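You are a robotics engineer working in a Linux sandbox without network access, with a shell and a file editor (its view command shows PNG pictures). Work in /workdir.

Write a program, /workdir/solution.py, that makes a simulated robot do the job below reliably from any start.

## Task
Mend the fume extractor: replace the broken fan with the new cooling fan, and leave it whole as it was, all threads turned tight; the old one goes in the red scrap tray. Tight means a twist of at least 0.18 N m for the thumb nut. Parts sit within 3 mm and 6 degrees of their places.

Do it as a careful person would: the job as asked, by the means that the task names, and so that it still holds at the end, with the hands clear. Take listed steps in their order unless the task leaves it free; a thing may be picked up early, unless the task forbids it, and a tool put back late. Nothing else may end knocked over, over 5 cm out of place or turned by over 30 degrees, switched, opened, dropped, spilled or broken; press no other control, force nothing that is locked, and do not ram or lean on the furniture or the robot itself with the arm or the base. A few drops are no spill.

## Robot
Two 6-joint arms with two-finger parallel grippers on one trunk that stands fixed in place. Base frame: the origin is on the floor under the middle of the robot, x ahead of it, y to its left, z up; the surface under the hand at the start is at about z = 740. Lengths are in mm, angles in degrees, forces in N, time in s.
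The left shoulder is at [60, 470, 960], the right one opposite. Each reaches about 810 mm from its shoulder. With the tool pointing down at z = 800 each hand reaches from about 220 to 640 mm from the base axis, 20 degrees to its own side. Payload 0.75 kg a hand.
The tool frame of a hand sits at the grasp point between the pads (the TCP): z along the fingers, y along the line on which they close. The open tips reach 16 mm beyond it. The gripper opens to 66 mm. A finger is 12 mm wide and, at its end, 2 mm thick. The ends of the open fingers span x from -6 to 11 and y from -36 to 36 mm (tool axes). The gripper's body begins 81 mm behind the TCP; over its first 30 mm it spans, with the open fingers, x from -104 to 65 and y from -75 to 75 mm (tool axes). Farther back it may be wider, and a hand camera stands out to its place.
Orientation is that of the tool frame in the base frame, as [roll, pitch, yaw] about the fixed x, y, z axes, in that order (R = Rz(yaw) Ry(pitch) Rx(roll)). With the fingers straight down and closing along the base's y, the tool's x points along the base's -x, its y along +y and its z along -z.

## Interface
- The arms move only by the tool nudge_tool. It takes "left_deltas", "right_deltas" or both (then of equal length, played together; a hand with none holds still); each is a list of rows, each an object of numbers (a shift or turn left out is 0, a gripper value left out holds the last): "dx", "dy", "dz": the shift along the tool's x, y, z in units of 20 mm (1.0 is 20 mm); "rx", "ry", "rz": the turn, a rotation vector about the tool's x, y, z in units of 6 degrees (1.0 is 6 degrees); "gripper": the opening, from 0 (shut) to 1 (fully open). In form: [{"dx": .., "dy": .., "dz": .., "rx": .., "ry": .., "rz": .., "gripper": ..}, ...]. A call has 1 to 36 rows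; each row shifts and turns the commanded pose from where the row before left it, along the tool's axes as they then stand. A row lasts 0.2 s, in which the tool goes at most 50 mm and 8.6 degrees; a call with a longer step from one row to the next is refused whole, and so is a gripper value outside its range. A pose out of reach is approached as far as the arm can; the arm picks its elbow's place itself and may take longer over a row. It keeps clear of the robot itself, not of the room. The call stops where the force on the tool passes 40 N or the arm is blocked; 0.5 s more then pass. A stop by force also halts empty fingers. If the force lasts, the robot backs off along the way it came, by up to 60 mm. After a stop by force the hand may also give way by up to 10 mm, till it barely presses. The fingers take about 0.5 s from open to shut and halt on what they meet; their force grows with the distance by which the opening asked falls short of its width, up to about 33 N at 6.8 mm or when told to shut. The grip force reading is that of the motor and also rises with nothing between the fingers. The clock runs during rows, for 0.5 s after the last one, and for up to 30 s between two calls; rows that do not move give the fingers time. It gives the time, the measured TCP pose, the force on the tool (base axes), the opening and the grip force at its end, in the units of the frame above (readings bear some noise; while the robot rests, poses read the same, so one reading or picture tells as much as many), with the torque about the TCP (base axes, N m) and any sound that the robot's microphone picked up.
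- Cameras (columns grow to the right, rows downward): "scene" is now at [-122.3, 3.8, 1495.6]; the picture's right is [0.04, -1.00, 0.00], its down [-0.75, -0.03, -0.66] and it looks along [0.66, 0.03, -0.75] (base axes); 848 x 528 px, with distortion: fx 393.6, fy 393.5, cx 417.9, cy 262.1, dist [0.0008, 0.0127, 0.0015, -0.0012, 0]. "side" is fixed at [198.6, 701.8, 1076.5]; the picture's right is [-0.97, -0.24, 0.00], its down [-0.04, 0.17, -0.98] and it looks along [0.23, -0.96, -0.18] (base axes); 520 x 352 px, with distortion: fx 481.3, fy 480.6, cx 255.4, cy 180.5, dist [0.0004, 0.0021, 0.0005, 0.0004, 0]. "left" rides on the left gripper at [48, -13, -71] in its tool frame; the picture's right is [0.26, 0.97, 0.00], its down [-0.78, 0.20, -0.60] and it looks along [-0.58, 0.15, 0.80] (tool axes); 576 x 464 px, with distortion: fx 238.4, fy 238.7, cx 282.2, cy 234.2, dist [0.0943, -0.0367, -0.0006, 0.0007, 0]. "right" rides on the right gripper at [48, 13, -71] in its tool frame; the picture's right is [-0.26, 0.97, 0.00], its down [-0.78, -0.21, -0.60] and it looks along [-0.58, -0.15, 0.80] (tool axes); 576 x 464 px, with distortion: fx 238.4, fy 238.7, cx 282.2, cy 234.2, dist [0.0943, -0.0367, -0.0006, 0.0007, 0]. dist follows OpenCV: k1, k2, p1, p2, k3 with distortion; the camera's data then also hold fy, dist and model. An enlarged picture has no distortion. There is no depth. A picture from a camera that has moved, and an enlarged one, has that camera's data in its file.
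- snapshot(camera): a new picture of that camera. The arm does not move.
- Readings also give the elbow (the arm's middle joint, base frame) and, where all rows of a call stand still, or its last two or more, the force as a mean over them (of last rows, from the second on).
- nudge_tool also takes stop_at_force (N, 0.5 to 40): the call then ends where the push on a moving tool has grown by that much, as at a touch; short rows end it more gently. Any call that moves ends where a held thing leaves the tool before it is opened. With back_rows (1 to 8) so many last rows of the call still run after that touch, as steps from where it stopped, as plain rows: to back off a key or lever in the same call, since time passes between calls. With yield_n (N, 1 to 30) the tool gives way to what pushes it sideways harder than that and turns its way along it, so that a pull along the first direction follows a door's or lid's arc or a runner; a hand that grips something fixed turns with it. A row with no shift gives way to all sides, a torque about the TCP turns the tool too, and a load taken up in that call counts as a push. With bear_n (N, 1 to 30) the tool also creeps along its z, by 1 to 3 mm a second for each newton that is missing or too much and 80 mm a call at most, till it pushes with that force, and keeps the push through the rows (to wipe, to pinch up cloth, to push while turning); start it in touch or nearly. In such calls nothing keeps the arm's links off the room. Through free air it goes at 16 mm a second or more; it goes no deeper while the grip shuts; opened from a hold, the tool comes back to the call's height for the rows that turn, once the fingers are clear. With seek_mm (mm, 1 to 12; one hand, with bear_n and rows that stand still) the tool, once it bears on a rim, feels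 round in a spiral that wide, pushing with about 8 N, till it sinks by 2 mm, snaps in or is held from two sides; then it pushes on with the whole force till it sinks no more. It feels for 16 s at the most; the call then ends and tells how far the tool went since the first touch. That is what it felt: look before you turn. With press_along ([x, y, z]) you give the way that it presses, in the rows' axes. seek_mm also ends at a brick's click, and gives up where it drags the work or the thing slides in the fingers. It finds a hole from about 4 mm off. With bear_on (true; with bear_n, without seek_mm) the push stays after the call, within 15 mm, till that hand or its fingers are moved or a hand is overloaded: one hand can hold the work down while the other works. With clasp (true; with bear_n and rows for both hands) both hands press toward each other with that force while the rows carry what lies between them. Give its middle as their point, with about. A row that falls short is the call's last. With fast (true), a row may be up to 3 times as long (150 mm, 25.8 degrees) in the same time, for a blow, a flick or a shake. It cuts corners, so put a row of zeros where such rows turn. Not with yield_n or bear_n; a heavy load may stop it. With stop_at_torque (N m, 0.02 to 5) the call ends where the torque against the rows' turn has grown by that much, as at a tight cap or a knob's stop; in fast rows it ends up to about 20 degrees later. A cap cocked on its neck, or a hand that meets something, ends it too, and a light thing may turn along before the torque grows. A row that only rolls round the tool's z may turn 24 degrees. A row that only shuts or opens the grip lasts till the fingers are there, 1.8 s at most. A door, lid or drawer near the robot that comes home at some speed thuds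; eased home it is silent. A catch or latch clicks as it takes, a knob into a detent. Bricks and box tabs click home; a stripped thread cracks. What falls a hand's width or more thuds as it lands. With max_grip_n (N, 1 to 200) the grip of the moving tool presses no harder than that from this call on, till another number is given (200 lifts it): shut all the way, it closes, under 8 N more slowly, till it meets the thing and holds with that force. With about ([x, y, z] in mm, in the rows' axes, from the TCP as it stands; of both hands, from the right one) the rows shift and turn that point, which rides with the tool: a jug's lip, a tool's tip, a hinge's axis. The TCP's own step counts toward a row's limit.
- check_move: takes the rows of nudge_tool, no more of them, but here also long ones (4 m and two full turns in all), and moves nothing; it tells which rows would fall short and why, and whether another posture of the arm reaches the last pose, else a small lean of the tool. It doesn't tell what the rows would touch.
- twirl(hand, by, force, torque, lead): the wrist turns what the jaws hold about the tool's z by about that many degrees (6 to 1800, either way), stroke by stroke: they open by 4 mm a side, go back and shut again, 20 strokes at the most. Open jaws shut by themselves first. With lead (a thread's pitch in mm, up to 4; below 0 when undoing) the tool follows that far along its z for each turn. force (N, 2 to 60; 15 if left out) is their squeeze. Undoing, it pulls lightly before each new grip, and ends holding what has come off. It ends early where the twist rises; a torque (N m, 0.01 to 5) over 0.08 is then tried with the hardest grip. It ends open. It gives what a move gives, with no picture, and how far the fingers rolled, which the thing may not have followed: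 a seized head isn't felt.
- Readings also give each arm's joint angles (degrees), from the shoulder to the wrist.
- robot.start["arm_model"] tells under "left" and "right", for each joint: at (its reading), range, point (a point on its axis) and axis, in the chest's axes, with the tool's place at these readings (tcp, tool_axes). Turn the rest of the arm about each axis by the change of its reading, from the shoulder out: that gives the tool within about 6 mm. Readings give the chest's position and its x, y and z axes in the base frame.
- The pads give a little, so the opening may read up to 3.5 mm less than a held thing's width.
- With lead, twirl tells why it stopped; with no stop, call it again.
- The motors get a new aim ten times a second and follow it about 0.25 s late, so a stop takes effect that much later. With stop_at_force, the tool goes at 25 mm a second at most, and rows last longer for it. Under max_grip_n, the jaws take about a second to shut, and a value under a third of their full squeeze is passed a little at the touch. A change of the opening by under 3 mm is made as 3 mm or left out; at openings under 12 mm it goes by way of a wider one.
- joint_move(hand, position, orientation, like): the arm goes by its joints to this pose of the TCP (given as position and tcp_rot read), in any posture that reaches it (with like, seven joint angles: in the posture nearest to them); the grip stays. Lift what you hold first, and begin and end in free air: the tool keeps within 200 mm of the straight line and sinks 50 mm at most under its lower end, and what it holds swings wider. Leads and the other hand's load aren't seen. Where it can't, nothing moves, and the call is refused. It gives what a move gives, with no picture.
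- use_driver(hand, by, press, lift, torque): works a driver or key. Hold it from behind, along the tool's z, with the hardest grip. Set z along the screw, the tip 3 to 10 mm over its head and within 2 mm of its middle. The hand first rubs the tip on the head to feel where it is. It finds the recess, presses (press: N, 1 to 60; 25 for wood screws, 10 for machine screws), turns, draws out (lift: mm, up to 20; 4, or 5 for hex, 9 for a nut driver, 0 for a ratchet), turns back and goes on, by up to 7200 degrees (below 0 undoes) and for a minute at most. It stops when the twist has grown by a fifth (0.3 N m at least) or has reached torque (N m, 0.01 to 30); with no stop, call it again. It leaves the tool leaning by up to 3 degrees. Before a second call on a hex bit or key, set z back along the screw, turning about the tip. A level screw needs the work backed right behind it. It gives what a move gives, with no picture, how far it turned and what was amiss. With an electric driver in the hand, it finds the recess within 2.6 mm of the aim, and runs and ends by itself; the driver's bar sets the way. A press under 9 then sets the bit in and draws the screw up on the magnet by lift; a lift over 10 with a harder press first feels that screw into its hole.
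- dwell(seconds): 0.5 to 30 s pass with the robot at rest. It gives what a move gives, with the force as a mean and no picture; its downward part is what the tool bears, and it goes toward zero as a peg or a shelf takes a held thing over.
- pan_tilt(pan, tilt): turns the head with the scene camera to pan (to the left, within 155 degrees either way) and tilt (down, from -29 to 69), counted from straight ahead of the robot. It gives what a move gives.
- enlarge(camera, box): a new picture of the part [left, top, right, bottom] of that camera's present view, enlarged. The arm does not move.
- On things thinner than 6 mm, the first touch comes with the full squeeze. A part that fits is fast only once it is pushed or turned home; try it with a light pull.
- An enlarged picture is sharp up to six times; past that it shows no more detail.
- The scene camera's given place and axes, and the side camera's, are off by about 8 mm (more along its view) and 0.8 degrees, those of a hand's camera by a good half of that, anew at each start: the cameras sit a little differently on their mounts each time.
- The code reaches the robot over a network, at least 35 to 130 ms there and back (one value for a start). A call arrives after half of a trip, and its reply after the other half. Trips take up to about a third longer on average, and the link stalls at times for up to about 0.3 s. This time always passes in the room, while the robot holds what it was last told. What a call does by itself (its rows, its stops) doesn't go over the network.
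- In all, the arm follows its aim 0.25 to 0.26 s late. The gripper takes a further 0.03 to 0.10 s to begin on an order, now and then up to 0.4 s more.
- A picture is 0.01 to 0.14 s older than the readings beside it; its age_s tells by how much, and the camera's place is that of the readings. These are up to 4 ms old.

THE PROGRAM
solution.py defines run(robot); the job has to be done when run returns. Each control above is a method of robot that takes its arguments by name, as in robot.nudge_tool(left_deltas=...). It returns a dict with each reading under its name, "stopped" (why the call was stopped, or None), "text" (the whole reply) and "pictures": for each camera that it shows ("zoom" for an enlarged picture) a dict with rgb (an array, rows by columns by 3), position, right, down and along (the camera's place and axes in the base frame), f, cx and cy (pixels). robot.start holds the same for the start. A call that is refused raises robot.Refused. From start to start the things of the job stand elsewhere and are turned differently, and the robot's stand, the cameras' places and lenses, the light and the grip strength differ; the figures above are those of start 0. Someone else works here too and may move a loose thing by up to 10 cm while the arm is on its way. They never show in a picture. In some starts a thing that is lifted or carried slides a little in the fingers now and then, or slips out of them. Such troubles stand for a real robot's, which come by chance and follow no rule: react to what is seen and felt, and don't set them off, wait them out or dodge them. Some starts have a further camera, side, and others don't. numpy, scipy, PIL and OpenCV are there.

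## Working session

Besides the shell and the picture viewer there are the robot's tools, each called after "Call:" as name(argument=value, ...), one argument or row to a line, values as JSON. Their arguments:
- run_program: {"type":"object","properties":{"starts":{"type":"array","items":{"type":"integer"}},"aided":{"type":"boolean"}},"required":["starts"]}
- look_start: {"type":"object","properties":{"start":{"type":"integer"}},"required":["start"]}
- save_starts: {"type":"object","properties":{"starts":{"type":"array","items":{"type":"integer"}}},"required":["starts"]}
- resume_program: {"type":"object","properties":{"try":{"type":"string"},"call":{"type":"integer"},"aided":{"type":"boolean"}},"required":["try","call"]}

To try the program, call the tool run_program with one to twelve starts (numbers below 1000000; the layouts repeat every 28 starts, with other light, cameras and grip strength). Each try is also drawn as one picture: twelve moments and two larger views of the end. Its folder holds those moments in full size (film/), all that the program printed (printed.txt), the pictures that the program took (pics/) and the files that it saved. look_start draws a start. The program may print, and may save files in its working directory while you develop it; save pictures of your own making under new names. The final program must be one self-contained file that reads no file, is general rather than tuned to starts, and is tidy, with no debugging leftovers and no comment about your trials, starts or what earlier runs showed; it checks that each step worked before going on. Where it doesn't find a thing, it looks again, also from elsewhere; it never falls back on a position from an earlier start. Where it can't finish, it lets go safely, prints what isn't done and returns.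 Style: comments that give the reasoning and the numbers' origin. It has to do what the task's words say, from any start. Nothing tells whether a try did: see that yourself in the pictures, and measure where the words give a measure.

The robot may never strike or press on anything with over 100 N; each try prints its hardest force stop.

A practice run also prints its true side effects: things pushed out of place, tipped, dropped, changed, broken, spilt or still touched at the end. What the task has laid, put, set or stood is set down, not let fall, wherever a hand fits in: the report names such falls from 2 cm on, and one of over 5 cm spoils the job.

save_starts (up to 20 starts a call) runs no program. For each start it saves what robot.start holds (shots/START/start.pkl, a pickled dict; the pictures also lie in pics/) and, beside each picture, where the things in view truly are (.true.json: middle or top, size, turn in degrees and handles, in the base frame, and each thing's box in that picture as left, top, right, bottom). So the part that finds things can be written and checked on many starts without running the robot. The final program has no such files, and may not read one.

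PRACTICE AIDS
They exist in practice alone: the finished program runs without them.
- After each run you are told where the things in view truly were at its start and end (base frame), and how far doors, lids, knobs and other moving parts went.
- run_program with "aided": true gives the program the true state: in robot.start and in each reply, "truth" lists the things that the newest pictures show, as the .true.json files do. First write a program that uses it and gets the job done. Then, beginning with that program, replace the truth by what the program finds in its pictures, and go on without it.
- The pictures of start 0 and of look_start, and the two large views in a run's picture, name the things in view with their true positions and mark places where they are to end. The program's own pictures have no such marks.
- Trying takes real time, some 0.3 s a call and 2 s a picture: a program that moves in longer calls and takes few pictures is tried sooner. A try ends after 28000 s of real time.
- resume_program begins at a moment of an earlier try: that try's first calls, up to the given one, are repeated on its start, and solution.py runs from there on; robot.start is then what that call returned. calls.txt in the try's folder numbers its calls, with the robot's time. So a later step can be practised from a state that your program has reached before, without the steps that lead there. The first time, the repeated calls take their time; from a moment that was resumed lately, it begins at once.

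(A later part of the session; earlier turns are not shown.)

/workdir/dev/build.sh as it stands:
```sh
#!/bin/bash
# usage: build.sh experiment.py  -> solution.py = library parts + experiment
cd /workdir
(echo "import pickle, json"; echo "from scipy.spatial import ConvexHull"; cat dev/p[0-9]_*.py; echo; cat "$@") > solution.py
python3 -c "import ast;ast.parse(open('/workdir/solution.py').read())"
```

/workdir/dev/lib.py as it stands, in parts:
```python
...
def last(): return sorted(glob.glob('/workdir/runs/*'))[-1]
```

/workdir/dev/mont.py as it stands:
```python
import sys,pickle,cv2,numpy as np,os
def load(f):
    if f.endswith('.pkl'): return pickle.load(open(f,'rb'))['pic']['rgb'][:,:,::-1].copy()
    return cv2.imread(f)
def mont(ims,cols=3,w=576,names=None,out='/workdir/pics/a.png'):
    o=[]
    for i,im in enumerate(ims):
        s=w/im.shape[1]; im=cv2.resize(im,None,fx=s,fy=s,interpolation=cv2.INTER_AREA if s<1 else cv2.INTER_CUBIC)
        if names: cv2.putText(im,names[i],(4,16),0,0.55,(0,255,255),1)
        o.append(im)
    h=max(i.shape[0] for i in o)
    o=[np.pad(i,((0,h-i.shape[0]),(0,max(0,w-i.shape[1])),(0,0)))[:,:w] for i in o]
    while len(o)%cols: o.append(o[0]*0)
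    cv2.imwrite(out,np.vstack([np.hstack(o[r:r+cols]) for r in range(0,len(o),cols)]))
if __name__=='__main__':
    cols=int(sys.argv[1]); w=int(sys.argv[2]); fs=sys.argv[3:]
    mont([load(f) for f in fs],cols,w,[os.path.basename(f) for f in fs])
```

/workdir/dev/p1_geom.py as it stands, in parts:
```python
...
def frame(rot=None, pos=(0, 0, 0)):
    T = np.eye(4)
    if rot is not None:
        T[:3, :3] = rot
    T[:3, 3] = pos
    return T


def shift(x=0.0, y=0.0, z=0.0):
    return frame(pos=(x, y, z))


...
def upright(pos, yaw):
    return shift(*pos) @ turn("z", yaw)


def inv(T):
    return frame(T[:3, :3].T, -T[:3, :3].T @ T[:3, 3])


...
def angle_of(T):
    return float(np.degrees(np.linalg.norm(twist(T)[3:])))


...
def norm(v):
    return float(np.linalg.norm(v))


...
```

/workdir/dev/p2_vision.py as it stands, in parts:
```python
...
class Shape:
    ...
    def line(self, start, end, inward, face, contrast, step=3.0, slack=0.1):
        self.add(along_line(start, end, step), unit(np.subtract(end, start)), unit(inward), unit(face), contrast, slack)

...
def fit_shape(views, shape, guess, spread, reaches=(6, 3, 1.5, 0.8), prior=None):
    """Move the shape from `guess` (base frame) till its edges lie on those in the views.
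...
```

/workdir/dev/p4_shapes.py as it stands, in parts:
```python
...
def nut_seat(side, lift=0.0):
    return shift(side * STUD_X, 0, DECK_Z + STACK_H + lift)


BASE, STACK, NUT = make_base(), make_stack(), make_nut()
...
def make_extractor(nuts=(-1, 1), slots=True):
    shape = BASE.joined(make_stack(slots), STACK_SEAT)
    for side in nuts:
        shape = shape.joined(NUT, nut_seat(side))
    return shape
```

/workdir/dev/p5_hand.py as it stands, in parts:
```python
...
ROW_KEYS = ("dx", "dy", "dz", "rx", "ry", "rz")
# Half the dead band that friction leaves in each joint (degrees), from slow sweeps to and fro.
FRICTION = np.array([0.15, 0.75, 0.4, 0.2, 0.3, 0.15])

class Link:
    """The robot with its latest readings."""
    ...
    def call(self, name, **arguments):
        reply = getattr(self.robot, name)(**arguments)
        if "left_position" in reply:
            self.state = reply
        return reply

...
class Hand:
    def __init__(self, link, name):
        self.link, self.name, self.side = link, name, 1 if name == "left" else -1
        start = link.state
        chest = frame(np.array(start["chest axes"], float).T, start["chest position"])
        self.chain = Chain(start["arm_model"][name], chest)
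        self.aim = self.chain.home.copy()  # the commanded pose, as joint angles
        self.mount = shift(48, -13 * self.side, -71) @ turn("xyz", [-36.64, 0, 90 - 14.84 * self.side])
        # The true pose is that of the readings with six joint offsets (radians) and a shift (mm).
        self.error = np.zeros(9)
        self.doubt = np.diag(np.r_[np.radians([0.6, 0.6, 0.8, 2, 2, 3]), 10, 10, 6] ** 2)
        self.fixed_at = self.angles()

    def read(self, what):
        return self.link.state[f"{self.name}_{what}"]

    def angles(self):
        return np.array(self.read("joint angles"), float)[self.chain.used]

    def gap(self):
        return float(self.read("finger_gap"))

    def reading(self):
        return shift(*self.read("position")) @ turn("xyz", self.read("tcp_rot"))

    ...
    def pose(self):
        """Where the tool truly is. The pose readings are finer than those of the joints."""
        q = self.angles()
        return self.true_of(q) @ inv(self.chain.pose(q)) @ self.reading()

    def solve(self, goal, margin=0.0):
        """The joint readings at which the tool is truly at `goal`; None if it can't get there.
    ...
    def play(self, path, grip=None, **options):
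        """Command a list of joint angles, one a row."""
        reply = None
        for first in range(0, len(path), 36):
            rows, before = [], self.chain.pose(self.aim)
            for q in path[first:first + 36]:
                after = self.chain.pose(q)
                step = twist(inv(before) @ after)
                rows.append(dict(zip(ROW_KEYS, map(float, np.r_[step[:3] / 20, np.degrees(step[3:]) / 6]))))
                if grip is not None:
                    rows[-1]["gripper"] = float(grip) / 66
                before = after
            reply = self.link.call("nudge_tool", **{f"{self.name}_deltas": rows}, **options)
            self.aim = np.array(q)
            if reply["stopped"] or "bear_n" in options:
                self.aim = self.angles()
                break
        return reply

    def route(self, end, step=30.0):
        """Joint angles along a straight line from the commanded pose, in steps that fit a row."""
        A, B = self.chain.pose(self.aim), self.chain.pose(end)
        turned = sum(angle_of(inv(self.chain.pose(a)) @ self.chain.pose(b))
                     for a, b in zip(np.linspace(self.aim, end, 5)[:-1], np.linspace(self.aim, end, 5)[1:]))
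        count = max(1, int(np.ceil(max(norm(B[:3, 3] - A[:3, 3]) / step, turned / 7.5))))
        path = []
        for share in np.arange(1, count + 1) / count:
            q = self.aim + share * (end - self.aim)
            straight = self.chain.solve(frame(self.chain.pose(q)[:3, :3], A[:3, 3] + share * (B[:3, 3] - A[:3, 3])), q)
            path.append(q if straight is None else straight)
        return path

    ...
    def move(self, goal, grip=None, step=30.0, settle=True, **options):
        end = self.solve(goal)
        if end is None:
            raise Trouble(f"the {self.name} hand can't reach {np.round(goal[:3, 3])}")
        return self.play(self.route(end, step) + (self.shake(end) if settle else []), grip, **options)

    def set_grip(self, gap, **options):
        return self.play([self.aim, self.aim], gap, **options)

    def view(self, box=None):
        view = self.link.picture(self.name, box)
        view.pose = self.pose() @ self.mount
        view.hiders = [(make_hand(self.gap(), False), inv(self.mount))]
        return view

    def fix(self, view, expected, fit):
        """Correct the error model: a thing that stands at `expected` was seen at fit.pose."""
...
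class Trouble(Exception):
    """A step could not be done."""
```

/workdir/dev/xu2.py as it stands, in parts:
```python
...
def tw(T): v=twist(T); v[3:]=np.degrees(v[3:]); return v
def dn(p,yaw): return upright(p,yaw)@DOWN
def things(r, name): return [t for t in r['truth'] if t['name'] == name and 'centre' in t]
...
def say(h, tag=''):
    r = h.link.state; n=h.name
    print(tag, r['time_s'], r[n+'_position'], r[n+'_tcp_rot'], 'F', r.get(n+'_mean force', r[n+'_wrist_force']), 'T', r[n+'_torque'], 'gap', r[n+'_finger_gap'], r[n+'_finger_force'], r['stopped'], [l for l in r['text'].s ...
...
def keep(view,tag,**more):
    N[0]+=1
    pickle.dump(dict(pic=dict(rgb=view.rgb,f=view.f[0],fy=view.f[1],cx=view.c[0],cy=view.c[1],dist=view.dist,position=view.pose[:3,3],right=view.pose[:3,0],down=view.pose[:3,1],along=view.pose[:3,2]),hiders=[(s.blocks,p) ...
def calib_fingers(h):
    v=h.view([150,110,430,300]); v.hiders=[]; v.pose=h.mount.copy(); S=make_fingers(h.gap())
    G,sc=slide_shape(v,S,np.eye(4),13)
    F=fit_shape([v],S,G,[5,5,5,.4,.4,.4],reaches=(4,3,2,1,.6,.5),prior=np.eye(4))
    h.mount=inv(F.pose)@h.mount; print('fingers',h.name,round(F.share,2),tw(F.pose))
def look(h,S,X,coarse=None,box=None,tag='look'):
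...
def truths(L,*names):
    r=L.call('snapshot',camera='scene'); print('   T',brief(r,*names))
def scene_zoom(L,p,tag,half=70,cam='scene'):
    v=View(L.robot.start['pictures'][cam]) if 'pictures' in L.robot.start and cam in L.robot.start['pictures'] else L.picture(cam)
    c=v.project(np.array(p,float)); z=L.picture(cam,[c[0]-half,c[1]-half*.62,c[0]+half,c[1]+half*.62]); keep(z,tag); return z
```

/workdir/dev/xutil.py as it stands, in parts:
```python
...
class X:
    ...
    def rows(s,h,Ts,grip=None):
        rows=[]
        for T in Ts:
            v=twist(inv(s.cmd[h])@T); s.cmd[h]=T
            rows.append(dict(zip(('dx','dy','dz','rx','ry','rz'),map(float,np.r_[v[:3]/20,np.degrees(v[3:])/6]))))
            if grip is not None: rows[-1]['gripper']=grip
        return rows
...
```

```bash
cd /workdir && cat > dev/t7.py <<'EOF'
exec(open('/workdir/dev/lib.py').read())
G=pickle.load(open('runs/011_start20/log.pkl','rb'))
for i,g in enumerate(G[:42]):
    dq=g['q']-G[i-1]['q'] if i else g['q']*0
    T,p,a=g['joints']; J=np.vstack([np.cross(a,T[:3,3]-p).T/1000,a.T]); tau=J.T@np.r_[g['F'],g['T']]
    print(g['tag'].ljust(5),g['t'],'lag',g['aim']-g['q'],'dq',dq,'tau',tau)
A=[];B=[]
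for g in G:
    T,p,a=g['joints']; J=np.vstack([np.cross(a,T[:3,3]-p).T/1000,a.T]); B.append(J.T@np.r_[g['F'],g['T']]); A.append(g['aim']-g['q'])
A=np.array(A);B=np.array(B)
for j in range(6):
    c=np.polyfit(np.radians(A[:,j]),B[:,j],1); print(j,c,np.std(B[:,j]-np.polyval(c,np.radians(A[:,j]))))
EOF
python3 dev/t7.py
```

```text
far   4.2 lag [-0.18  0.47 -0.3  -0.05 -0.56 -0.37] dq [0. 0. 0. 0. 0. 0.] tau [-0.22  0.96  2.46  0.01  1.83  0.04]
push  5.2 lag [-0.08  0.49 -0.3  -0.24 -0.44 -0.08] dq [-0.25  0.76 -0.7  -0.02 -0.15 -0.45] tau [0.17 0.61 2.27 0.09 1.84 0.  ]
push  6.1 lag [ 0.04 -0.96  0.41  0.01 -0.34 -0.14] dq [ 0.18 -0.05  0.09 -0.02 -0.24  0.18] tau [-0.56  0.08 -0.46 -0.16 -0.52  0.03]
push  7.1 lag [-0.17 -1.17  0.08 -0.07 -0.02 -0.15] dq [-0.02  0.   -0.03  0.05  0.42 -0.03] tau [ 0.22  0.47 -0.48  0.12 -0.76 -0.02]
push  8.1 lag [-0.17 -1.34  0.5  -0.16 -0.48  0.06] dq [-0.09 -0.04 -0.06 -0.14 -0.18 -0.07] tau [-0.23  0.31 -1.18 -0.02 -1.17  0.02]
relax 8.9 lag [-0.08 -0.36  0.01 -0.07 -0.11  0.  ] dq [ 0.01 -0.06  0.09  0.09 -0.14 -0.  ] tau [-0.07  0.49  0.56 -0.11  0.25 -0.01]
push  9.9 lag [ 0.12  0.42 -0.22 -0.04 -0.07  0.03] dq [-0.02  0.12 -0.26  0.06 -0.17 -0.03] tau [-0.04  0.73  2.31  0.03  1.66  0.  ]
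push  11.0 lag [ 0.17 -1.21  0.21 -0.18  0.04  0.06] dq [ 0.02 -0.2   0.37 -0.06  0.13 -0.06] tau [ 0.15 -0.23 -2.41  0.09 -2.05  0.01]
push  12.0 lag [ 0.16  0.57 -0.5  -0.   -0.03  0.25] dq [ 0.06 -0.03 -0.01  0.01  0.14  0.06] tau [0.17 0.32 1.8  0.12 1.54 0.02]
push  12.9 lag [-0.04  0.43 -0.18 -0.05 -0.53  0.02] dq [ 0.04  0.3  -0.59  0.06 -0.01  0.02] tau [0.1  0.95 2.34 0.02 1.75 0.  ]
relax 13.7 lag [-0.03 -0.47  0.18 -0.08 -0.25  0.04] dq [ 0.03  0.08 -0.16  0.09 -0.03  0.01] tau [ 0.19  0.06  0.15  0.01  0.06 -0.02]
push  14.7 lag [-0.19 -1.42  0.86 -0.01 -0.49 -0.1 ] dq [-0.46 -0.05  0.31 -0.34 -0.52 -0.39] tau [ 0.36 -0.07 -2.44  0.2  -2.11  0.05]
push  15.7 lag [-0.   -1.27  0.37  0.19 -0.06  0.12] dq [-0.01 -0.36  1.14  0.17 -0.19 -0.04] tau [-0.29 -0.61 -2.95 -0.15 -2.26 -0.  ]
push  16.7 lag [-0.02  0.3   0.03 -0.03 -0.3   0.09] dq [ 0.01  0.29 -0.71  0.11  0.51 -0.01] tau [-0.03  0.92  2.4  -0.06  1.61  0.  ]
push  17.6 lag [-0.03 -1.4   0.59 -0.09 -0.37 -0.07] dq [ 0.01  0.01 -0.01 -0.05 -0.39  0.42] tau [-0.51 -0.31 -1.69 -0.16 -1.29 -0.03]
relax 18.4 lag [-0.03 -0.49  0.23 -0.04 -0.21 -0.08] dq [ 0.01 -0.07  0.08  0.09 -0.13 -0.  ] tau [-0.04  0.6   0.41 -0.05  0.1   0.01]
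push  19.4 lag [ 0.13 -1.48  0.55 -0.28 -0.05  0.24] dq [ 0.62 -0.34  0.53  0.03  0.01  0.02] tau [ 0.56 -0.53 -2.88  0.24 -2.27 -0.02]
push  20.4 lag [-0.17 -1.35 -0.09 -0.06  0.01  0.12] dq [-0.05 -0.22  0.08 -0.4   0.19  0.43] tau [-0.15  0.61 -1.13 -0.07 -1.25 -0.04]
push  21.4 lag [-0.03  0.44 -0.16  0.3   0.03 -0.32] dq [ 0.02 -0.   -0.05  0.1   0.04  0.1 ] tau [ 0.14 -0.05  1.26 -0.    1.18 -0.04]
push  22.4 lag [ 0.02  0.42 -0.26  0.19 -0.15 -0.06] dq [-0.04  0.15  0.04  0.23 -0.02 -0.48] tau [-0.12  0.32  1.9  -0.12  1.59 -0.04]
relax 23.1 lag [-0.04 -0.45  0.24 -0.01 -0.07  0.02] dq [ 0.02 -0.01 -0.09  0.08 -0.1   0.01] tau [-0.07 -0.28 -0.37 -0.05 -0.16  0.01]
push  24.1 lag [ 0.24 -1.56  0.81 -0.18 -0.5   0.44] dq [ 0.02 -0.15  0.88 -0.07 -0.51  0.03] tau [ 0.29 -0.7  -3.04  0.17 -2.3   0.02]
push  25.1 lag [ 0.23 -1.44  0.64 -0.13 -0.15  0.03] dq [ 0.11 -0.33  0.44 -0.16 -0.49  0.74] tau [ 0.06 -0.45 -2.69  0.07 -2.08 -0.  ]
push  26.1 lag [ 0.01  0.31 -0.16 -0.04 -0.16 -0.08] dq [ 0.02  0.23 -0.27  0.07  0.54 -0.4 ] tau [0.13 0.88 2.58 0.08 1.77 0.03]
push  27.1 lag [-0.14 -1.38  0.54 -0.06 -0.2   0.05] dq [-0.05 -0.17  0.19  0.09 -0.13 -0.07] tau [-0.13 -0.53 -2.79 -0.09 -2.14 -0.  ]
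relax 27.8 lag [ 0.05 -0.48  0.   -0.07 -0.03  0.  ] dq [-0.01 -0.05  0.19  0.1  -0.15 -0.03] tau [ 0.12  0.09 -0.91 -0.06 -0.79 -0.04]
push  28.8 lag [-0.05  0.5  -0.53 -0.31  0.25 -0.05] dq [-0.26  0.46 -1.24 -0.04  0.48 -0.15] tau [ 0.43  0.99  2.5   0.19  1.66 -0.  ]
relax 29.6 lag [ 0.11 -0.44  0.07 -0.09 -0.25  0.01] dq [-0.01 -0.01 -0.07  0.03  0.27 -0.02] tau [-0.06  0.92  1.28 -0.01  0.59 -0.04]
push  30.6 lag [ 0.01 -0.4  -0.07 -0.2   0.12 -0.02] dq [-0.37 -0.04  0.07 -0.32 -0.09 -0.41] tau [ 0.51 -0.21 -1.13  0.22 -0.86  0.01]
push  31.6 lag [ 0.17 -0.49 -0.14  0.19 -0.13 -0.09] dq [ 0.12  0.05 -0.47  0.11  0.51  0.1 ] tau [-0.03  1.31  1.52 -0.02  0.63  0.03]
push  32.5 lag [-0.06 -0.4   0.62  0.01 -0.21 -0.01] dq [ 0.01 -0.05  0.32 -0.01 -0.37  0.01] tau [ 0.2  -0.62 -1.32  0.15 -0.87  0.01]
push  33.5 lag [-0.16 -0.42  0.41  0.07 -0.11 -0.03] dq [ 0.02 -0.02  0.29 -0.08 -0.06  0.04] tau [-0.44 -0.4  -1.42 -0.13 -0.98 -0.01]
relax 34.4 lag [ 0.02 -0.38  0.12 -0.02 -0.32  0.02] dq [-0.01 -0.06  0.01  0.01  0.15 -0.01] tau [-0.15  0.91  1.73 -0.02  1.02  0.  ]
dwell 40.0 lag [-0.01 -0.43  0.31 -0.   -0.35 -0.01] dq [ 0.03  0.05 -0.18 -0.01  0.04  0.03] tau [-0.18  0.45  0.68  0.02  0.36  0.07]
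far   41.9 lag [-0.1  -0.75  0.41  0.    0.24 -0.  ] dq [ -7.92 -30.24  54.13   0.08 -23.9   -8.04] tau [ 0.02  0.2  -1.71 -0.06 -1.07 -0.03]
push  42.9 lag [-0.27 -0.8  -0.43  0.    0.27 -0.17] dq [-0.09 -0.31 -0.28 -0.    0.59 -0.09] tau [-0.1   1.32  1.04 -0.15 -0.03 -0.04]
push  43.9 lag [-0.19 -0.76  0.1  -0.12 -0.11  0.17] dq [-0.21 -0.08 -0.12  0.12  0.1  -0.18] tau [ 0.25  0.41 -0.76  0.02 -0.57 -0.07]
push  44.9 lag [ 0.22  0.45  0.22 -0.32  0.07  0.29] dq [ 0.02  0.33  0.27 -0.   -0.5   0.02] tau [-0.18 -0.21  0.46 -0.05  0.28 -0.  ]
push  45.9 lag [ 0.3  -0.83 -0.35 -0.56  0.17  0.5 ] dq [-0.01 -0.23 -0.25  0.12  0.48 -0.07] tau [-0.15  1.38  0.93 -0.13 -0.17 -0.03]
relax 46.6 lag [ 0.04 -0.17 -0.03 -0.18  0.06  0.15] dq [ 0.01 -0.02 -0.04 -0.    0.06  0.01] tau [ 0.13  0.21 -0.2  -0.   -0.12 -0.03]
push  47.6 lag [-0.01 -0.78  0.38 -0.68 -0.04  0.21] dq [-0.21 -0.13  0.5  -0.12 -0.58 -0.04] tau [-0.05  0.44 -1.8   0.1  -1.23  0.04]
push  48.6 lag [ 0.2   0.53  0.24 -0.44  0.03  0.56] dq [ 0.28 -0.03  0.3  -0.37 -0.17  0.09] tau [-0.27 -1.   -1.08 -0.1  -0.11  0.02]
0 [-5.86  0.04] 0.2475223106580964
1 [-5.76  0.22] 0.5364851017936632
2 [-203.85    0.09] 0.8497328722576647
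3 [-9.18 -0.02] 0.1000408306907627
4 [-6.18 -0.16] 1.0087727740386527
5 [-0.48 -0.  ] 0.02764993744394005
```

```bash
cd /workdir && cat > dev/e5.py <<'EOF'
LOG=[]
def fine(h): return h.chain.solve(h.reading(),h.angles())
def rec(h,tag):
    s=h.link.state; n=h.name
    LOG.append(dict(tag=tag,hand=n,t=s['time_s'],aim=h.aim.copy(),q=fine(h),a=h.angles(),P=h.reading(),F=s[n+'_wrist_force'],T=s[n+'_torque'],Fm=s.get(n+'_mean force')))
def run(robot):
    L=Link(robot); l=Hand(L,'left'); r=Hand(L,'right'); rng=np.random.default_rng(0)
    r.move(dn((330,-400,1000),0),settle=False)
    h=l; h.move(dn((420,110,900),-40),settle=False); rec(h,'far'); a0=h.aim.copy()
    for k in range(6): h.play([h.aim]); rec(h,'still')
    st=np.array([.06,.2,.12,.1,.1,.1])
    for k in list(range(1,9))+list(range(7,-9,-1))+list(range(-7,9)):
        h.play([a0+k*st]); rec(h,'k%d'%k)
    pickle.dump((a0,LOG),open('log.pkl','wb'))
EOF
dev/build.sh dev/xu2.py dev/e5.py
```

```text
(no output)
```

Call:
run_program(
  starts=[20],
  aided=true,
)

```text
start 20: the program ran to its end; ended at 40 s after 48 calls; force stops 0; side effects: none; picture: runs/012_start20/film.png
truly, at the start (base frame, mm): fume extractor base middle [405.0, 4.0, 797.0], turned -105.0 degrees; cooling fan middle [332.0, -156.0, 758.0], turned 112.0 degrees; fan shroud middle [405.0, 4.0, 800.0], turned -105.0 degrees; carbon filter middle [405.0, 4.0, 818.0], turned -105.0 degrees; intake grille middle [405.0, 4.0, 830.0], turned -105.0 degrees; thumb nut middle [421.0, 67.0, 842.0], turned -105.0 degrees; thumb nut middle [389.0, -59.0, 842.0], turned -105.0 degrees; red scrap tray top [393.0, -320.0, 752.0], turned 175.0 degrees; grey parts board middle [439.0, -53.0, 744.0], turned -88.0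 degrees; red scrap tray middle [393.0, -320.0, 763.0], turned 175.0 degrees; fume extractor leaflet middle [715.0, -40.0, 873.0], turned -90.0 degrees
truly, at the end (base frame, mm): fume extractor base middle [405.0, 4.0, 797.0], turned -105.0 degrees; cooling fan middle [332.0, -156.0, 758.0], turned 112.0 degrees; fan shroud middle [405.0, 4.0, 800.0], turned -105.0 degrees; carbon filter middle [405.0, 4.0, 818.0], turned -105.0 degrees; intake grille middle [405.0, 4.0, 830.0], turned -105.0 degrees; thumb nut middle [421.0, 67.0, 842.0], turned -105.0 degrees; thumb nut middle [389.0, -59.0, 842.0], turned -105.0 degrees; red scrap tray top [393.0, -320.0, 752.0], turned 175.0 degrees; grey parts board middle [439.0, -53.0, 744.0], turned -88.0 degrees; red scrap tray middle [393.0, -320.0, 763.0], turned 175.0 degrees; fume extractor leaflet middle [715.0, -40.0, 873.0], turned -90.0 degrees; orange cloth middle [654.0, 427.0, 766.0], its own corners [[540.0, 469.0, 741.0], [680.0, 443.0, 741.0], [796.0, 349.0, 741.0], [598.0, 468.0, 800.0]], 19% lying open
```

```bash
cd /workdir && cat > dev/t7.py <<'EOF'
exec(open('/workdir/dev/lib.py').read())
a0,G=pickle.load(open(last()+'/log.pkl','rb'))
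for i,g in enumerate(G):
    print(g['tag'].ljust(5),'aim',g['aim']-a0,'q',g['q']-a0,'a',g['a']-a0,g['P'][:3,3]-G[0]['P'][:3,3],np.array(g['F']))
EOF
python3 dev/t7.py
```

```text
far   aim [0. 0. 0. 0. 0. 0.] q [ 0.1  -0.53  0.17  0.11  0.45  0.37] a [ 0.11 -0.59  0.27  0.1   0.37  0.38] [0. 0. 0.] [-3.3  3.8  0.2]
still aim [0. 0. 0. 0. 0. 0.] q [ 0.1  -0.47  0.16  0.11  0.4   0.37] a [ 0.11 -0.49  0.17  0.1   0.37  0.38] [ 0.1 -0.1 -0.4] [-4.2  4.   0.2]
still aim [0. 0. 0. 0. 0. 0.] q [ 0.1  -0.44  0.11  0.11  0.43  0.37] a [ 0.11 -0.49  0.17  0.1   0.37  0.38] [ 0.2 -0.2 -0.4] [-2.9  3.1  0.9]
still aim [0. 0. 0. 0. 0. 0.] q [ 0.1  -0.41  0.06  0.11  0.45  0.37] a [ 0.11 -0.49  0.17  0.1   0.37  0.38] [ 0.3 -0.3 -0.4] [-2.9  3.7  1.3]
still aim [0. 0. 0. 0. 0. 0.] q [ 0.1  -0.47  0.16  0.1   0.31  0.37] a [ 0.11 -0.49  0.17  0.1   0.37  0.38] [ 0.4 -0.3 -0.4] [-4.1  2.7  0.3]
still aim [0. 0. 0. 0. 0. 0.] q [ 0.1  -0.45  0.14  0.1   0.3   0.38] a [ 0.11 -0.49  0.17  0.1   0.37  0.38] [ 0.4 -0.4 -0.5] [-3.4  3.3  0.1]
still aim [0. 0. 0. 0. 0. 0.] q [ 0.1  -0.44  0.12  0.1   0.31  0.37] a [ 0.11 -0.49  0.17  0.1   0.37  0.38] [ 0.5 -0.4 -0.5] [-3.4  3.   0.3]
k1    aim [0.06 0.2  0.12 0.1  0.1  0.1 ] q [ 0.06 -0.37  0.05  0.19  0.1   0.32] a [ 0.11 -0.39  0.17  0.1   0.07  0.38] [ 1.2 -1.1 -0.8] [-0.1  0.   1.6]
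k2    aim [0.12 0.4  0.24 0.2  0.2  0.2 ] q [ 0.1  -0.09  0.06  0.31  0.    0.32] a [ 0.11 -0.19  0.17  0.4  -0.03  0.38] [ 0.7 -1.6 -3.3] [-1.8  1.6  1.2]
k3    aim [0.18 0.6  0.36 0.3  0.3  0.3 ] q [0.09 0.08 0.24 0.35 0.05 0.31] a [0.11 0.11 0.17 0.4  0.17 0.38] [-0.2 -0.8 -5.7] [-0.7  1.6  1.3]
k4    aim [0.24 0.8  0.48 0.4  0.4  0.4 ] q [0.18 0.45 0.22 0.31 0.4  0.41] a [0.21 0.51 0.17 0.3  0.47 0.38] [-1.8 -0.2 -8.9] [-1.9  1.3  1.6]
k5    aim [0.3 1.  0.6 0.5 0.5 0.5] q [0.17 0.6  0.08 0.55 0.68 0.34] a [0.21 0.51 0.17 0.6  0.57 0.38] [-2.6 -0.4 -9.5] [ 0.9 -0.7  2.3]
k6    aim [0.36 1.2  0.72 0.6  0.6  0.6 ] q [0.35 0.9  0.18 0.59 0.68 0.51] a [0.41 0.81 0.27 0.6  0.57 0.58] [ -4.4  -1.  -12.6] [-1.7  1.7  1. ]
k7    aim [0.42 1.4  0.84 0.7  0.7  0.7 ] q [0.36 1.01 0.55 0.74 0.68 0.48] a [0.41 1.01 0.57 0.8  0.67 0.58] [ -6.2   0.  -15.4] [-2.1  2.1  0.3]
k8    aim [0.48 1.6  0.96 0.8  0.8  0.8 ] q [0.39 1.21 0.73 0.8  0.8  0.49] a [0.41 1.21 0.77 0.8  0.77 0.58] [ -7.6   0.8 -18. ] [ 1.1 -2.3  1.4]
k7    aim [0.42 1.4  0.84 0.7  0.7  0.7 ] q [0.39 1.19 0.79 0.81 0.86 0.5 ] a [0.41 1.21 0.77 0.8  0.97 0.58] [ -8.    1.1 -18.1] [-5.1  5.7  0.1]
k6    aim [0.36 1.2  0.72 0.6  0.6  0.6 ] q [0.39 1.18 0.73 0.8  0.83 0.5 ] a [0.41 1.21 0.67 0.8  0.97 0.58] [ -7.7   0.8 -17.7] [-5.5  4.  -0.3]
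k5    aim [0.3 1.  0.6 0.5 0.5 0.5] q [0.39 1.23 0.58 0.75 0.43 0.51] a [0.41 1.21 0.67 0.8  0.37 0.58] [ -6.1  -0.5 -17.5] [-0.8 -0.5 -1.1]
k4    aim [0.24 0.8  0.48 0.4  0.4  0.4 ] q [0.37 1.24 0.55 0.46 0.68 0.56] a [0.41 1.21 0.67 0.5  0.57 0.58] [ -5.8   0.8 -17.4] [-1.6  0.7 -0.1]
k3    aim [0.18 0.6  0.36 0.3  0.3  0.3 ] q [0.42 1.23 0.23 0.43 0.71 0.62] a [0.41 1.21 0.27 0.5  0.67 0.58] [ -5.   -0.5 -15.8] [-2.6  0.8 -0.6]
k2    aim [0.12 0.4  0.24 0.2  0.2  0.2 ] q [0.24 1.18 0.04 0.45 0.24 0.33] a [0.21 1.21 0.07 0.5  0.17 0.38] [ -2.1  -1.3 -14.5] [ 4.5 -5.2  0.4]
k1    aim [0.06 0.2  0.12 0.1  0.1  0.1 ] q [0.21 1.18 0.01 0.47 0.47 0.3 ] a [ 0.21  1.21 -0.03  0.5   0.47  0.28] [ -2.4  -0.7 -14.3] [-1.9  1.2 -2.9]
k0    aim [0. 0. 0. 0. 0. 0.] q [ 0.07  1.14 -0.06  0.24  0.41  0.11] a [ 0.11  1.21 -0.13  0.2   0.47  0.18] [ -0.5   0.3 -13.6] [ 1.8 -1.8 -1.8]
k-1   aim [-0.06 -0.2  -0.12 -0.1  -0.1  -0.1 ] q [ 0.07  1.15 -0.32  0.01  0.37  0.07] a [ 0.11  1.11 -0.23 -0.    0.27  0.18] [  1.   -0.1 -12.4] [ 4.3 -4.4 -1.5]
k-2   aim [-0.12 -0.4  -0.24 -0.2  -0.2  -0.2 ] q [ 0.09  1.02 -0.47 -0.13  0.26  0.12] a [ 0.11  1.01 -0.43 -0.1   0.17  0.18] [  2.1  -0.8 -10.5] [-0.4 -0.1 -4.2]
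k-3   aim [-0.18 -0.6  -0.36 -0.3  -0.3  -0.3 ] q [ 0.07  0.43 -0.45 -0.14 -0.36  0.1 ] a [ 0.01  0.41 -0.43 -0.1  -0.43  0.08] [ 4.2 -2.6 -5.3] [ 6.1 -7.4 -0.6]
k-4   aim [-0.24 -0.8  -0.48 -0.4  -0.4  -0.4 ] q [-0.12  0.39 -0.46 -0.12 -0.12 -0.19] a [-0.09  0.31 -0.43 -0.1  -0.13 -0.22] [ 4.8 -0.9 -4.9] [ 3.9 -3.3 -1.1]
k-5   aim [-0.3 -1.  -0.6 -0.5 -0.5 -0.5] q [-0.33  0.23 -0.59 -0.05 -0.25 -0.42] a [-0.29  0.21 -0.53 -0.1  -0.33 -0.32] [ 6.8 -0.6 -2.9] [-0.4  0.4 -3.2]
k-6   aim [-0.36 -1.2  -0.72 -0.6  -0.6  -0.6 ] q [-0.3  -0.01 -0.6  -0.39 -0.46 -0.7 ] a [-0.29  0.01 -0.53 -0.3  -0.43 -0.72] [ 8.2 -0.7 -0.6] [ 3.5 -4.6 -1.9]
k-7   aim [-0.42 -1.4  -0.84 -0.7  -0.7  -0.7 ] q [-0.38  0.01 -0.89 -0.3  -0.3  -0.8 ] a [-0.39 -0.09 -0.73 -0.3  -0.43 -0.72] [ 9.  -1.   0.7] [ 0.5  0.1 -2.3]
k-8   aim [-0.48 -1.6  -0.96 -0.8  -0.8  -0.8 ] q [-0.35 -0.32 -0.84 -0.64 -0.5  -0.79] a [-0.39 -0.39 -0.83 -0.6  -0.53 -0.72] [10.2 -0.9  3.4] [ 1.9 -1.4 -3.5]
k-7   aim [-0.42 -1.4  -0.84 -0.7  -0.7  -0.7 ] q [-0.39 -0.4  -0.77 -0.56 -0.9  -0.85] a [-0.39 -0.39 -0.83 -0.6  -0.83 -0.72] [11.1 -1.6  3.8] [ 3.  -2.9 -1.8]
k-6   aim [-0.36 -1.2  -0.72 -0.6  -0.6  -0.6 ] q [-0.38 -0.42 -0.77 -0.35 -0.68 -0.79] a [-0.39 -0.39 -0.83 -0.4  -0.63 -0.82] [10.  -1.7  4. ] [ 2.2 -2.  -2. ]
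k-5   aim [-0.3 -1.  -0.6 -0.5 -0.5 -0.5] q [-0.38 -0.44 -0.76 -0.34 -0.58 -0.8 ] a [-0.39 -0.39 -0.83 -0.3  -0.53 -0.82] [ 9.7 -1.4  4.1] [ 1.2 -1.5 -0.4]
k-4   aim [-0.24 -0.8  -0.48 -0.4  -0.4  -0.4 ] q [-0.38 -0.43 -0.72 -0.11 -0.25 -0.56] a [-0.39 -0.49 -0.63 -0.2  -0.23 -0.52] [ 8.2 -1.   3.7] [ 2.1 -2.3 -1.6]
k-3   aim [-0.18 -0.6  -0.36 -0.3  -0.3  -0.3 ] q [-0.34 -0.41 -0.65 -0.01 -0.34 -0.44] a [-0.39 -0.49 -0.53 -0.   -0.43 -0.42] [ 7.7 -1.5  3.2] [ 1.5 -0.9 -0.1]
k-2   aim [-0.12 -0.4  -0.24 -0.2  -0.2  -0.2 ] q [-0.33 -0.46 -0.51  0.   -0.24 -0.44] a [-0.39 -0.49 -0.53  0.1  -0.23 -0.42] [ 6.9 -0.9  2.9] [-1.1  1.6 -0.5]
k-1   aim [-0.06 -0.2  -0.12 -0.1  -0.1  -0.1 ] q [-0.27 -0.44 -0.39  0.02 -0.18 -0.37] a [-0.29 -0.49 -0.33 -0.   -0.23 -0.32] [ 5.9 -0.8  2.1] [ 1.6 -1.9  1.9]
k0    aim [0. 0. 0. 0. 0. 0.] q [-0.27 -0.4  -0.44  0.23 -0.08 -0.33] a [-0.29 -0.49 -0.33  0.3  -0.23 -0.32] [ 5.3 -1.2  2. ] [-0.8  0.3  1.4]
k1    aim [0.06 0.2  0.12 0.1  0.1  0.1 ] q [-0.1  -0.11 -0.45  0.27  0.14 -0.16] a [-0.09 -0.19 -0.33  0.3   0.07 -0.12] [ 3.4 -1.7 -0.5] [-0.2  0.5  1.4]
k2    aim [0.12 0.4  0.24 0.2  0.2  0.2 ] q [ 0.04 -0.01 -0.37  0.2   0.27 -0.11] a [ 0.01 -0.09 -0.23  0.2   0.17 -0.12] [ 2.1 -1.7 -1.8] [ 0.2 -0.1  1.7]
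k3    aim [0.18 0.6  0.36 0.3  0.3  0.3 ] q [ 0.09  0.07  0.09  0.23  0.12 -0.06] a [ 0.11  0.11 -0.03  0.2   0.17 -0.02] [ 0.4 -0.9 -4.9] [ 1.  -0.9  2.4]
k4    aim [0.24 0.8  0.48 0.4  0.4  0.4 ] q [0.1  0.65 0.26 0.47 0.76 0.38] a [0.11 0.71 0.27 0.5  0.77 0.38] [ -2.8   1.1 -10.8] [-4.9  5.6 -0.2]
k5    aim [0.3 1.  0.6 0.5 0.5 0.5] q [0.13 0.68 0.29 0.47 0.6  0.41] a [0.11 0.71 0.27 0.5  0.57 0.48] [ -2.7   0.7 -11.2] [ 1.7 -1.9  2.2]
k6    aim [0.36 1.2  0.72 0.6  0.6  0.6 ] q [0.15 0.87 0.31 0.7  0.66 0.48] a [0.11 0.91 0.27 0.7  0.67 0.48] [ -3.8   0.4 -13. ] [-2.6  2.8 -0.1]
k7    aim [0.42 1.4  0.84 0.7  0.7  0.7 ] q [0.24 1.28 0.33 0.68 0.93 0.58] a [0.21 1.21 0.37 0.7  0.87 0.58] [ -5.4   1.  -16.7] [-2.9  2.6  0.7]
k8    aim [0.48 1.6  0.96 0.8  0.8  0.8 ] q [0.37 1.35 0.44 0.91 0.94 0.65] a [0.31 1.41 0.37 1.   0.97 0.68] [ -7.2   0.1 -17.8] [-2.2  1.8  1.2]
```

```bash
cd /workdir && python3 - <<'EOF'
import re
s=open('dev/p5_hand.py').read()
a=s.index('    def route(self'); b=s.index('    def set_grip')
new='''    def line(self, start, end, step):
        """Joint angles along a straight line, in steps that fit a row."""
        A, B = self.chain.pose(start), self.chain.pose(end)
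        poses = [self.chain.pose(q) for q in np.linspace(start, end, 5)]
        turned = sum(angle_of(inv(a) @ b) for a, b in zip(poses, poses[1:]))
        count = max(1, int(np.ceil(max(norm(B[:3, 3] - A[:3, 3]) / step, turned / 7.0))))
        path = []
        for share in np.arange(1, count + 1) / count:
            q = start + share * (end - start)
            straight = self.chain.solve(frame(self.chain.pose(q)[:3, :3], A[:3, 3] + share * (B[:3, 3] - A[:3, 3])), q)
            path.append(q if straight is None else straight)
        return path

    def reach(self, goal):
        q = self.solve(goal)
        if q is None:
            raise Trouble(f"the {self.name} hand can't reach {np.round(goal[:3, 3])}")
        return q

    def move(self, goal, grip=None, step=25.0, learn=True, **options):
        """Go along a straight line, each joint commanded ahead by what its friction holds back."""
        start, end = self.fine_angles(), self.reach(goal)
        path = [start] + self.line(start, end, step)
        aims = []
        for k in range(1, len(path)):
            heading = np.clip((path[k] - path[max(0, k - 8)]) / FRICTION * 4, -1, 1)
            aims.append(path[k] + self.sag + heading * self.drag)
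        reply = self.play(aims + aims[-1:], grip, **options)
        if learn and not reply["stopped"]:
            short = np.clip(end - self.fine_angles(), -FRICTION, FRICTION)
            self.sag += 0.3 * short
            self.drag = np.clip(self.drag + 0.3 * heading * short, 0.3 * FRICTION, 2 * FRICTION)
        return reply

    def miss(self, goal):
        return self.pose()[:3, 3] - goal[:3, 3]

    def place(self, goal, grip=None, step=25.0, within=0.8, tries=4):
        """Move, and correct till the tool is so near sideways, and twice that in height."""
        for _ in range(tries):
            self.move(goal, grip, step)
            if norm(self.miss(goal) * [1, 1, 0.5]) < within:
                break

    def rest(self):
        """The command that holds the arm where it is, with no joint pulling."""
        return self.fine_angles() + self.sag

    def roll(self, angle):
        """Commands that roll the tool about its z; a positive angle tightens a thread."""
        count = int(np.ceil(abs(angle) / 23))
        return [self.aim - [0, 0, 0, 0, 0, self.side * angle * k / count] for k in range(1, count + 1)]

'''
s=s[:a]+new+s[b:]
s=s.replace('''    def gap(self):''','''    def fine_angles(self):
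        """The joint angles that go with the pose reading, which is the finer one in position."""
        q = self.chain.solve(self.reading(), self.angles())
        return self.angles() if q is None else q

    def gap(self):''')
s=s.replace('''        self.fixed_at = self.angles()

    def read''','''        self.fixed_at = self.angles()
        # A joint comes to rest `sag` plus `drag` (in the way it moved) short of its command.
        self.sag, self.drag = np.array([0, -0.3, 0.1, 0, 0, 0.0]), FRICTION.copy()

    def read''')
s=s.replace("FRICTION = np.array([0.15, 0.75, 0.4, 0.2, 0.3, 0.15])","FRICTION = np.array([0.15, 0.7, 0.35, 0.15, 0.15, 0.2])")
s=s.replace('''                rows.append(dict(zip(ROW_KEYS, map(float, np.r_[step[:3] / 20, np.degrees(step[3:]) / 6]))))
''','''                row = np.r_[step[:3] / 20, np.degrees(step[3:]) / 6]
                rows.append({key: float(value) for key, value in zip(ROW_KEYS, row)})
''')
open('dev/p5_hand.py','w').write(s)
s=open('dev/xu2.py').read()
s+='''
CALLS=[0]
_call=Link.call
def _counted(self,name,**a):
    CALLS[0]+=1
    return _call(self,name,**a)
Link.call=_counted
HK=('aim','mount','error','doubt','fixed_at','sag','drag')
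def checkpoint(tag,L,hands,W):
    L.call('dwell',seconds=0.5)
    pickle.dump(dict(calls=CALLS[0],start={k:v for k,v in W['start'].items() if k!='pictures'},hands={h.name:{k:getattr(h,k) for k in HK} for h in hands},W={k:v for k,v in W.items() if k!='start'}),open('ck_%s.pk'%tag,'wb'))
    print('CHECKPOINT',tag,CALLS[0])
def restore(robot,path):
    d=pickle.load(open('/workdir/runs/'+path,'rb')); L=Link(robot); now=L.state; L.state=d['start']
    hands=[Hand(L,n) for n in ('left','right')]; L.state=now; CALLS[0]=d['calls']
    for h in hands:
        for k,v in d['hands'][h.name].items(): setattr(h,k,v)
    d['W']['start']=d['start']
    return L,hands[0],hands[1],d['W']
'''
open('dev/xu2.py','w').write(s)
EOF
cat > dev/e6.py <<'EOF'
def rollrows(h,deg):
    n=int(np.ceil(abs(deg)/24)); rows=[dict(rz=deg/n/6) for _ in range(n)]
    h.aim=h.aim.copy(); h.aim[5]-=h.side*deg
    return rows
def nudge(h,rows,**o): return h.link.call('nudge_tool',**{h.name+'_deltas':rows},**o)
def bearing(h,p): return np.degrees(np.arctan2(p[1]-470*h.side,p[0]-60))
def park(h): 
    h.move(dn((330,400*h.side,1000),-20*h.side))
def undo(L,h,X,side,others,spot):
    S=make_extractor(nuts=others+(side,)); C=make_extractor(nuts=others+(side,),slots=False); S1=make_extractor(nuts=others)
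    nut=(X@nut_seat(side))[:3,3]; b=bearing(h,nut)
    h.move(dn(nut+[0,0,70],b)); look(h,S,X,C)
    yaw=b-150
    h.move(dn(nut+[0,0,60],yaw)); look(h,S,X,C); print(h.angles())
    h.place(dn(nut+[0,0,40],yaw),grip=40); look(h,S,X)
    lift=0
    for k in range(9):
        G=dn(nut+[0,0,22+lift],yaw); h.place(G,tries=3); m=h.miss(G)
        h.play([h.rest()],0,max_grip_n=200 if k==0 else 15)
        nudge(h,rollrows(h,-300))
        if k==8: break
        nudge(h,[dict(gripper=36/66)]+rollrows(h,300))
        v=h.view(); F=fit_shape([v],S1,X,[10,10,10,6,6,6],reaches=(3,2,1.5,.8,.6)); h.fix(v,X,F)
        F=fit_shape([v],NUT,X@nut_seat(side,lift+.5),[1,1,5,1,1,.01],reaches=(4,2,1,.6)); 
        lift=tw(inv(X@nut_seat(side))@F.pose)[2]
        print(k,'lift %.1f'%lift,round(F.share,2),'miss',m,h.gap())
    P=h.pose(); h.move(shift(z=25)@P,step=5,learn=False); say(h,'lifted'); truths(L,'nut','base')
    h.move(dn(nut+[0,0,90],b)); keep(h.view(),'held'); keep(h.view([150,110,430,300]),'heldz')
    h.move(dn(list(spot)+[860],b)); h.place(dn(list(spot)+[748+30],b))
    h.move(dn(list(spot)+[748+12],b),step=4,learn=False); say(h,'down'); print(h.pose()[:3,3])
    h.play([h.rest()],40); h.move(dn(list(spot)+[800],b)); keep(h.view(),'setdown'); truths(L,'nut')
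    h.move(dn(list(spot)+[900],b))
def run(robot):
    L=Link(robot); l=Hand(L,'left'); r=Hand(L,'right'); W=dict(start=robot.start)
    b=things(robot.start,'fume extractor base')[0]; X=W['X']=upright(b['centre'][:2]+[748],b['yaw'])
    park(r)
    l.move(dn((420,170,900),-20)); calib_fingers(l)
    undo(L,l,X,-1,(1,),(350,190)); park(l)
    r.move(dn((420,-170,900),20)); calib_fingers(r)
    undo(L,r,X,1,(),(480,-180)); park(r)
    checkpoint('nuts_off',L,(l,r),W)
    scene_zoom(L,X[:3,3]+[0,0,60],'post')
EOF
dev/build.sh dev/xu2.py dev/e6.py
```

```text
(no output)
```

Call:
run_program(
  starts=[20],
  aided=true,
)

```text
start 20: the program ran to its end; ended at 248 s after 161 calls; force stops 0; side effects: none; picture: runs/013_start20/film.png
truly, at the start (base frame, mm): fume extractor base middle [405.0, 4.0, 797.0], turned -105.0 degrees; cooling fan middle [332.0, -156.0, 758.0], turned 112.0 degrees; fan shroud middle [405.0, 4.0, 800.0], turned -105.0 degrees; carbon filter middle [405.0, 4.0, 818.0], turned -105.0 degrees; intake grille middle [405.0, 4.0, 830.0], turned -105.0 degrees; thumb nut middle [421.0, 67.0, 842.0], turned -105.0 degrees; thumb nut middle [389.0, -59.0, 842.0], turned -105.0 degrees; red scrap tray top [393.0, -320.0, 752.0], turned 175.0 degrees; grey parts board middle [439.0, -53.0, 744.0], turned -88.0 degrees; red scrap tray middle [393.0, -320.0, 763.0], turned 175.0 degrees; fume extractor leaflet middle [715.0, -40.0, 873.0], turned -90.0 degrees
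truly, at the end (base frame, mm): fume extractor base middle [402.0, 2.0, 797.0], turned -106.0 degrees; cooling fan middle [332.0, -156.0, 758.0], turned 112.0 degrees; fan shroud middle [402.0, 2.0, 800.0], turned -106.0 degrees; carbon filter middle [402.0, 2.0, 818.0], turned -106.0 degrees; intake grille middle [402.0, 2.0, 830.0], turned -106.0 degrees; thumb nut middle [344.0, 194.0, 755.0], turned -113.0 degrees; thumb nut middle [474.0, -181.0, 755.0], turned -95.0 degrees; red scrap tray top [393.0, -320.0, 752.0], turned 175.0 degrees; red scrap tray middle [393.0, -320.0, 763.0], turned 175.0 degrees; orange cloth middle [654.0, 427.0, 766.0], its own corners [[540.0, 469.0, 741.0], [680.0, 443.0, 741.0], [796.0, 349.0, 741.0], [598.0, 468.0, 800.0]], 19% lying open; grey parts board middle [439.0, -53.0, 744.0], turned -88.0 degrees
.94  0.17  0.08 -0.15 -0.04] err [ 0.05 -0.02 -0.26 -0.04 -0.92  2.64] [-3.43 -0.32 -0.67]
[  47.9   43.3   55.2   -0.1   83.1 -152.9]
  look left 0.94 [ 0.44 -0.05  0.27 -0.06 -0.07 -0.05] err [ 0.05  0.01 -0.13 -0.12 -1.07  2.71] [-3.64 -0.29  0.07]
0 lift 1.1 0.85 miss [0.28 0.07 1.1 ] 35.6
1 lift 1.8 0.85 miss [ 0.44  0.08 -0.45] 35.6
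2 lift 2.9 0.95 miss [ 0.17 -0.22 -0.96] 35.6
3 lift 3.4 0.91 miss [-0.08 -0.05 -1.4 ] 36.0
4 lift 4.2 0.88 miss [-0.66  0.56  0.24] 36.4
5 lift 5.4 0.82 miss [ 0.11 -0.16 -1.37] 36.0
6 lift 5.7 0.86 miss [ 0.79 -1.06  0.15] 35.6
7 lift 5.7 0.83 miss [ 0.2   0.44 -0.09] 36.0
lifted 103.8 [418.9, 73.6, 887.4] [179.2, 1.3, -78.8] F [1.5, -1.3, -4.1] T [-0.08, -0.12, -0.03] gap 24.8 15.2 None []
   T [('fume extractor base', [403.0, 7.0, 797.0], -102.0, 0), ('thumb nut', [417.0, 70.0, 873.0], 48.0, 0), ('thumb nut', [389.0, -56.0, 842.0], -102.0, 0)]
down 117.2 [347.0, 196.0, 764.9] [-179.7, -1.0, 131.7] F [-2.0, 1.9, 15.2] T [0.11, 0.12, 0.01] gap 23.2 15.6 None []
[351.3  188.63 764.79]
   T [('thumb nut', [344.0, 194.0, 755.0], -113.0, 0), ('thumb nut', [389.0, -56.0, 842.0], -102.0, 0)]
fingers right 1.0 [ 1.93  1.49 -1.97 -0.03 -0.07  0.11]
  look right 0.93 [-9.03  0.23 -0.41  1.98  0.61  3.26] err [-0.36 -0.03  0.09  1.62  1.26  2.6 ] [ 3.86 -5.11  1.26]
  look right 0.91 [ 1.44 -1.14  0.01 -0.11  0.03 -0.1 ] err [-0.38  0.01 -0.01  1.58  1.1   2.5 ] [ 4.22 -4.66  1.  ]
[ 52.3  39.2  63.1  -1.6  76.9 147.8]
  look right 0.91 [-0.39  0.3   0.16  0.11  0.34  0.01] err [-0.39 -0.01 -0.12  1.61  1.34  2.5 ] [ 4.43 -4.27  0.47]
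0 lift 0.8 0.85 miss [0.38 0.37 0.51] 35.6
1 lift 1.6 0.85 miss [-0.04 -0.19 -1.06] 36.4
2 lift 2.2 0.86 miss [-0.46 -0.19 -0.52] 36.0
3 lift 3.4 0.89 miss [0.08 0.01 0.99] 35.6
4 lift 4.3 0.89 miss [0.53 0.37 0.28] 36.4
5 lift 5.0 0.83 miss [ 0.53  0.32 -0.24] 36.0
6 lift 5.8 0.88 miss [-0.4  -0.57 -0.25] 35.6
7 lift 5.9 0.83 miss [-0.08  0.77  2.01] 35.6
lifted 226.2 [382.2, -57.0, 887.4] [179.5, -1.2, 20.8] F [1.1, 1.4, -3.4] T [0.13, -0.13, -0.02] gap 24.8 15.6 None []
   T [('fume extractor base', [402.0, 2.0, 797.0], -106.0, 0), ('thumb nut', [344.0, 194.0, 755.0], -113.0, 0), ('thumb nut', [383.0, -62.0, 872.0], 59.0, 1)]
down 240.1 [474.6, -176.4, 767.8] [-179.0, 1.4, -128.6] F [-4.8, -3.0, 11.8] T [-0.19, 0.17, 0.03] gap 24.8 15.3 None []
[ 480.82 -177.78  767.59]
   T [('thumb nut', [344.0, 194.0, 755.0], -113.0, 0), ('thumb nut', [474.0, -181.0, 755.0], -95.0, 0)]
CHECKPOINT nuts_off 160
```

```bash
cd /workdir && ls runs/013_start20/*.pkl | tr '\n' ' ' && python3 dev/mont.py 3 576 runs/013_start20/*held*.pkl runs/013_start20/*setdown.pkl runs/013_start20/*post.pkl
```

```text
runs/013_start20/001_look.pkl runs/013_start20/002_look.pkl runs/013_start20/003_look.pkl runs/013_start20/004_held.pkl runs/013_start20/005_heldz.pkl runs/013_start20/006_setdown.pkl runs/013_start20/007_look.pkl runs/013_start20/008_look.pkl runs/013_start20/009_look.pkl runs/013_start20/010_held.pkl runs/013_start20/011_heldz.pkl runs/013_start20/012_setdown.pkl runs/013_start20/013_post.pkl 
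```

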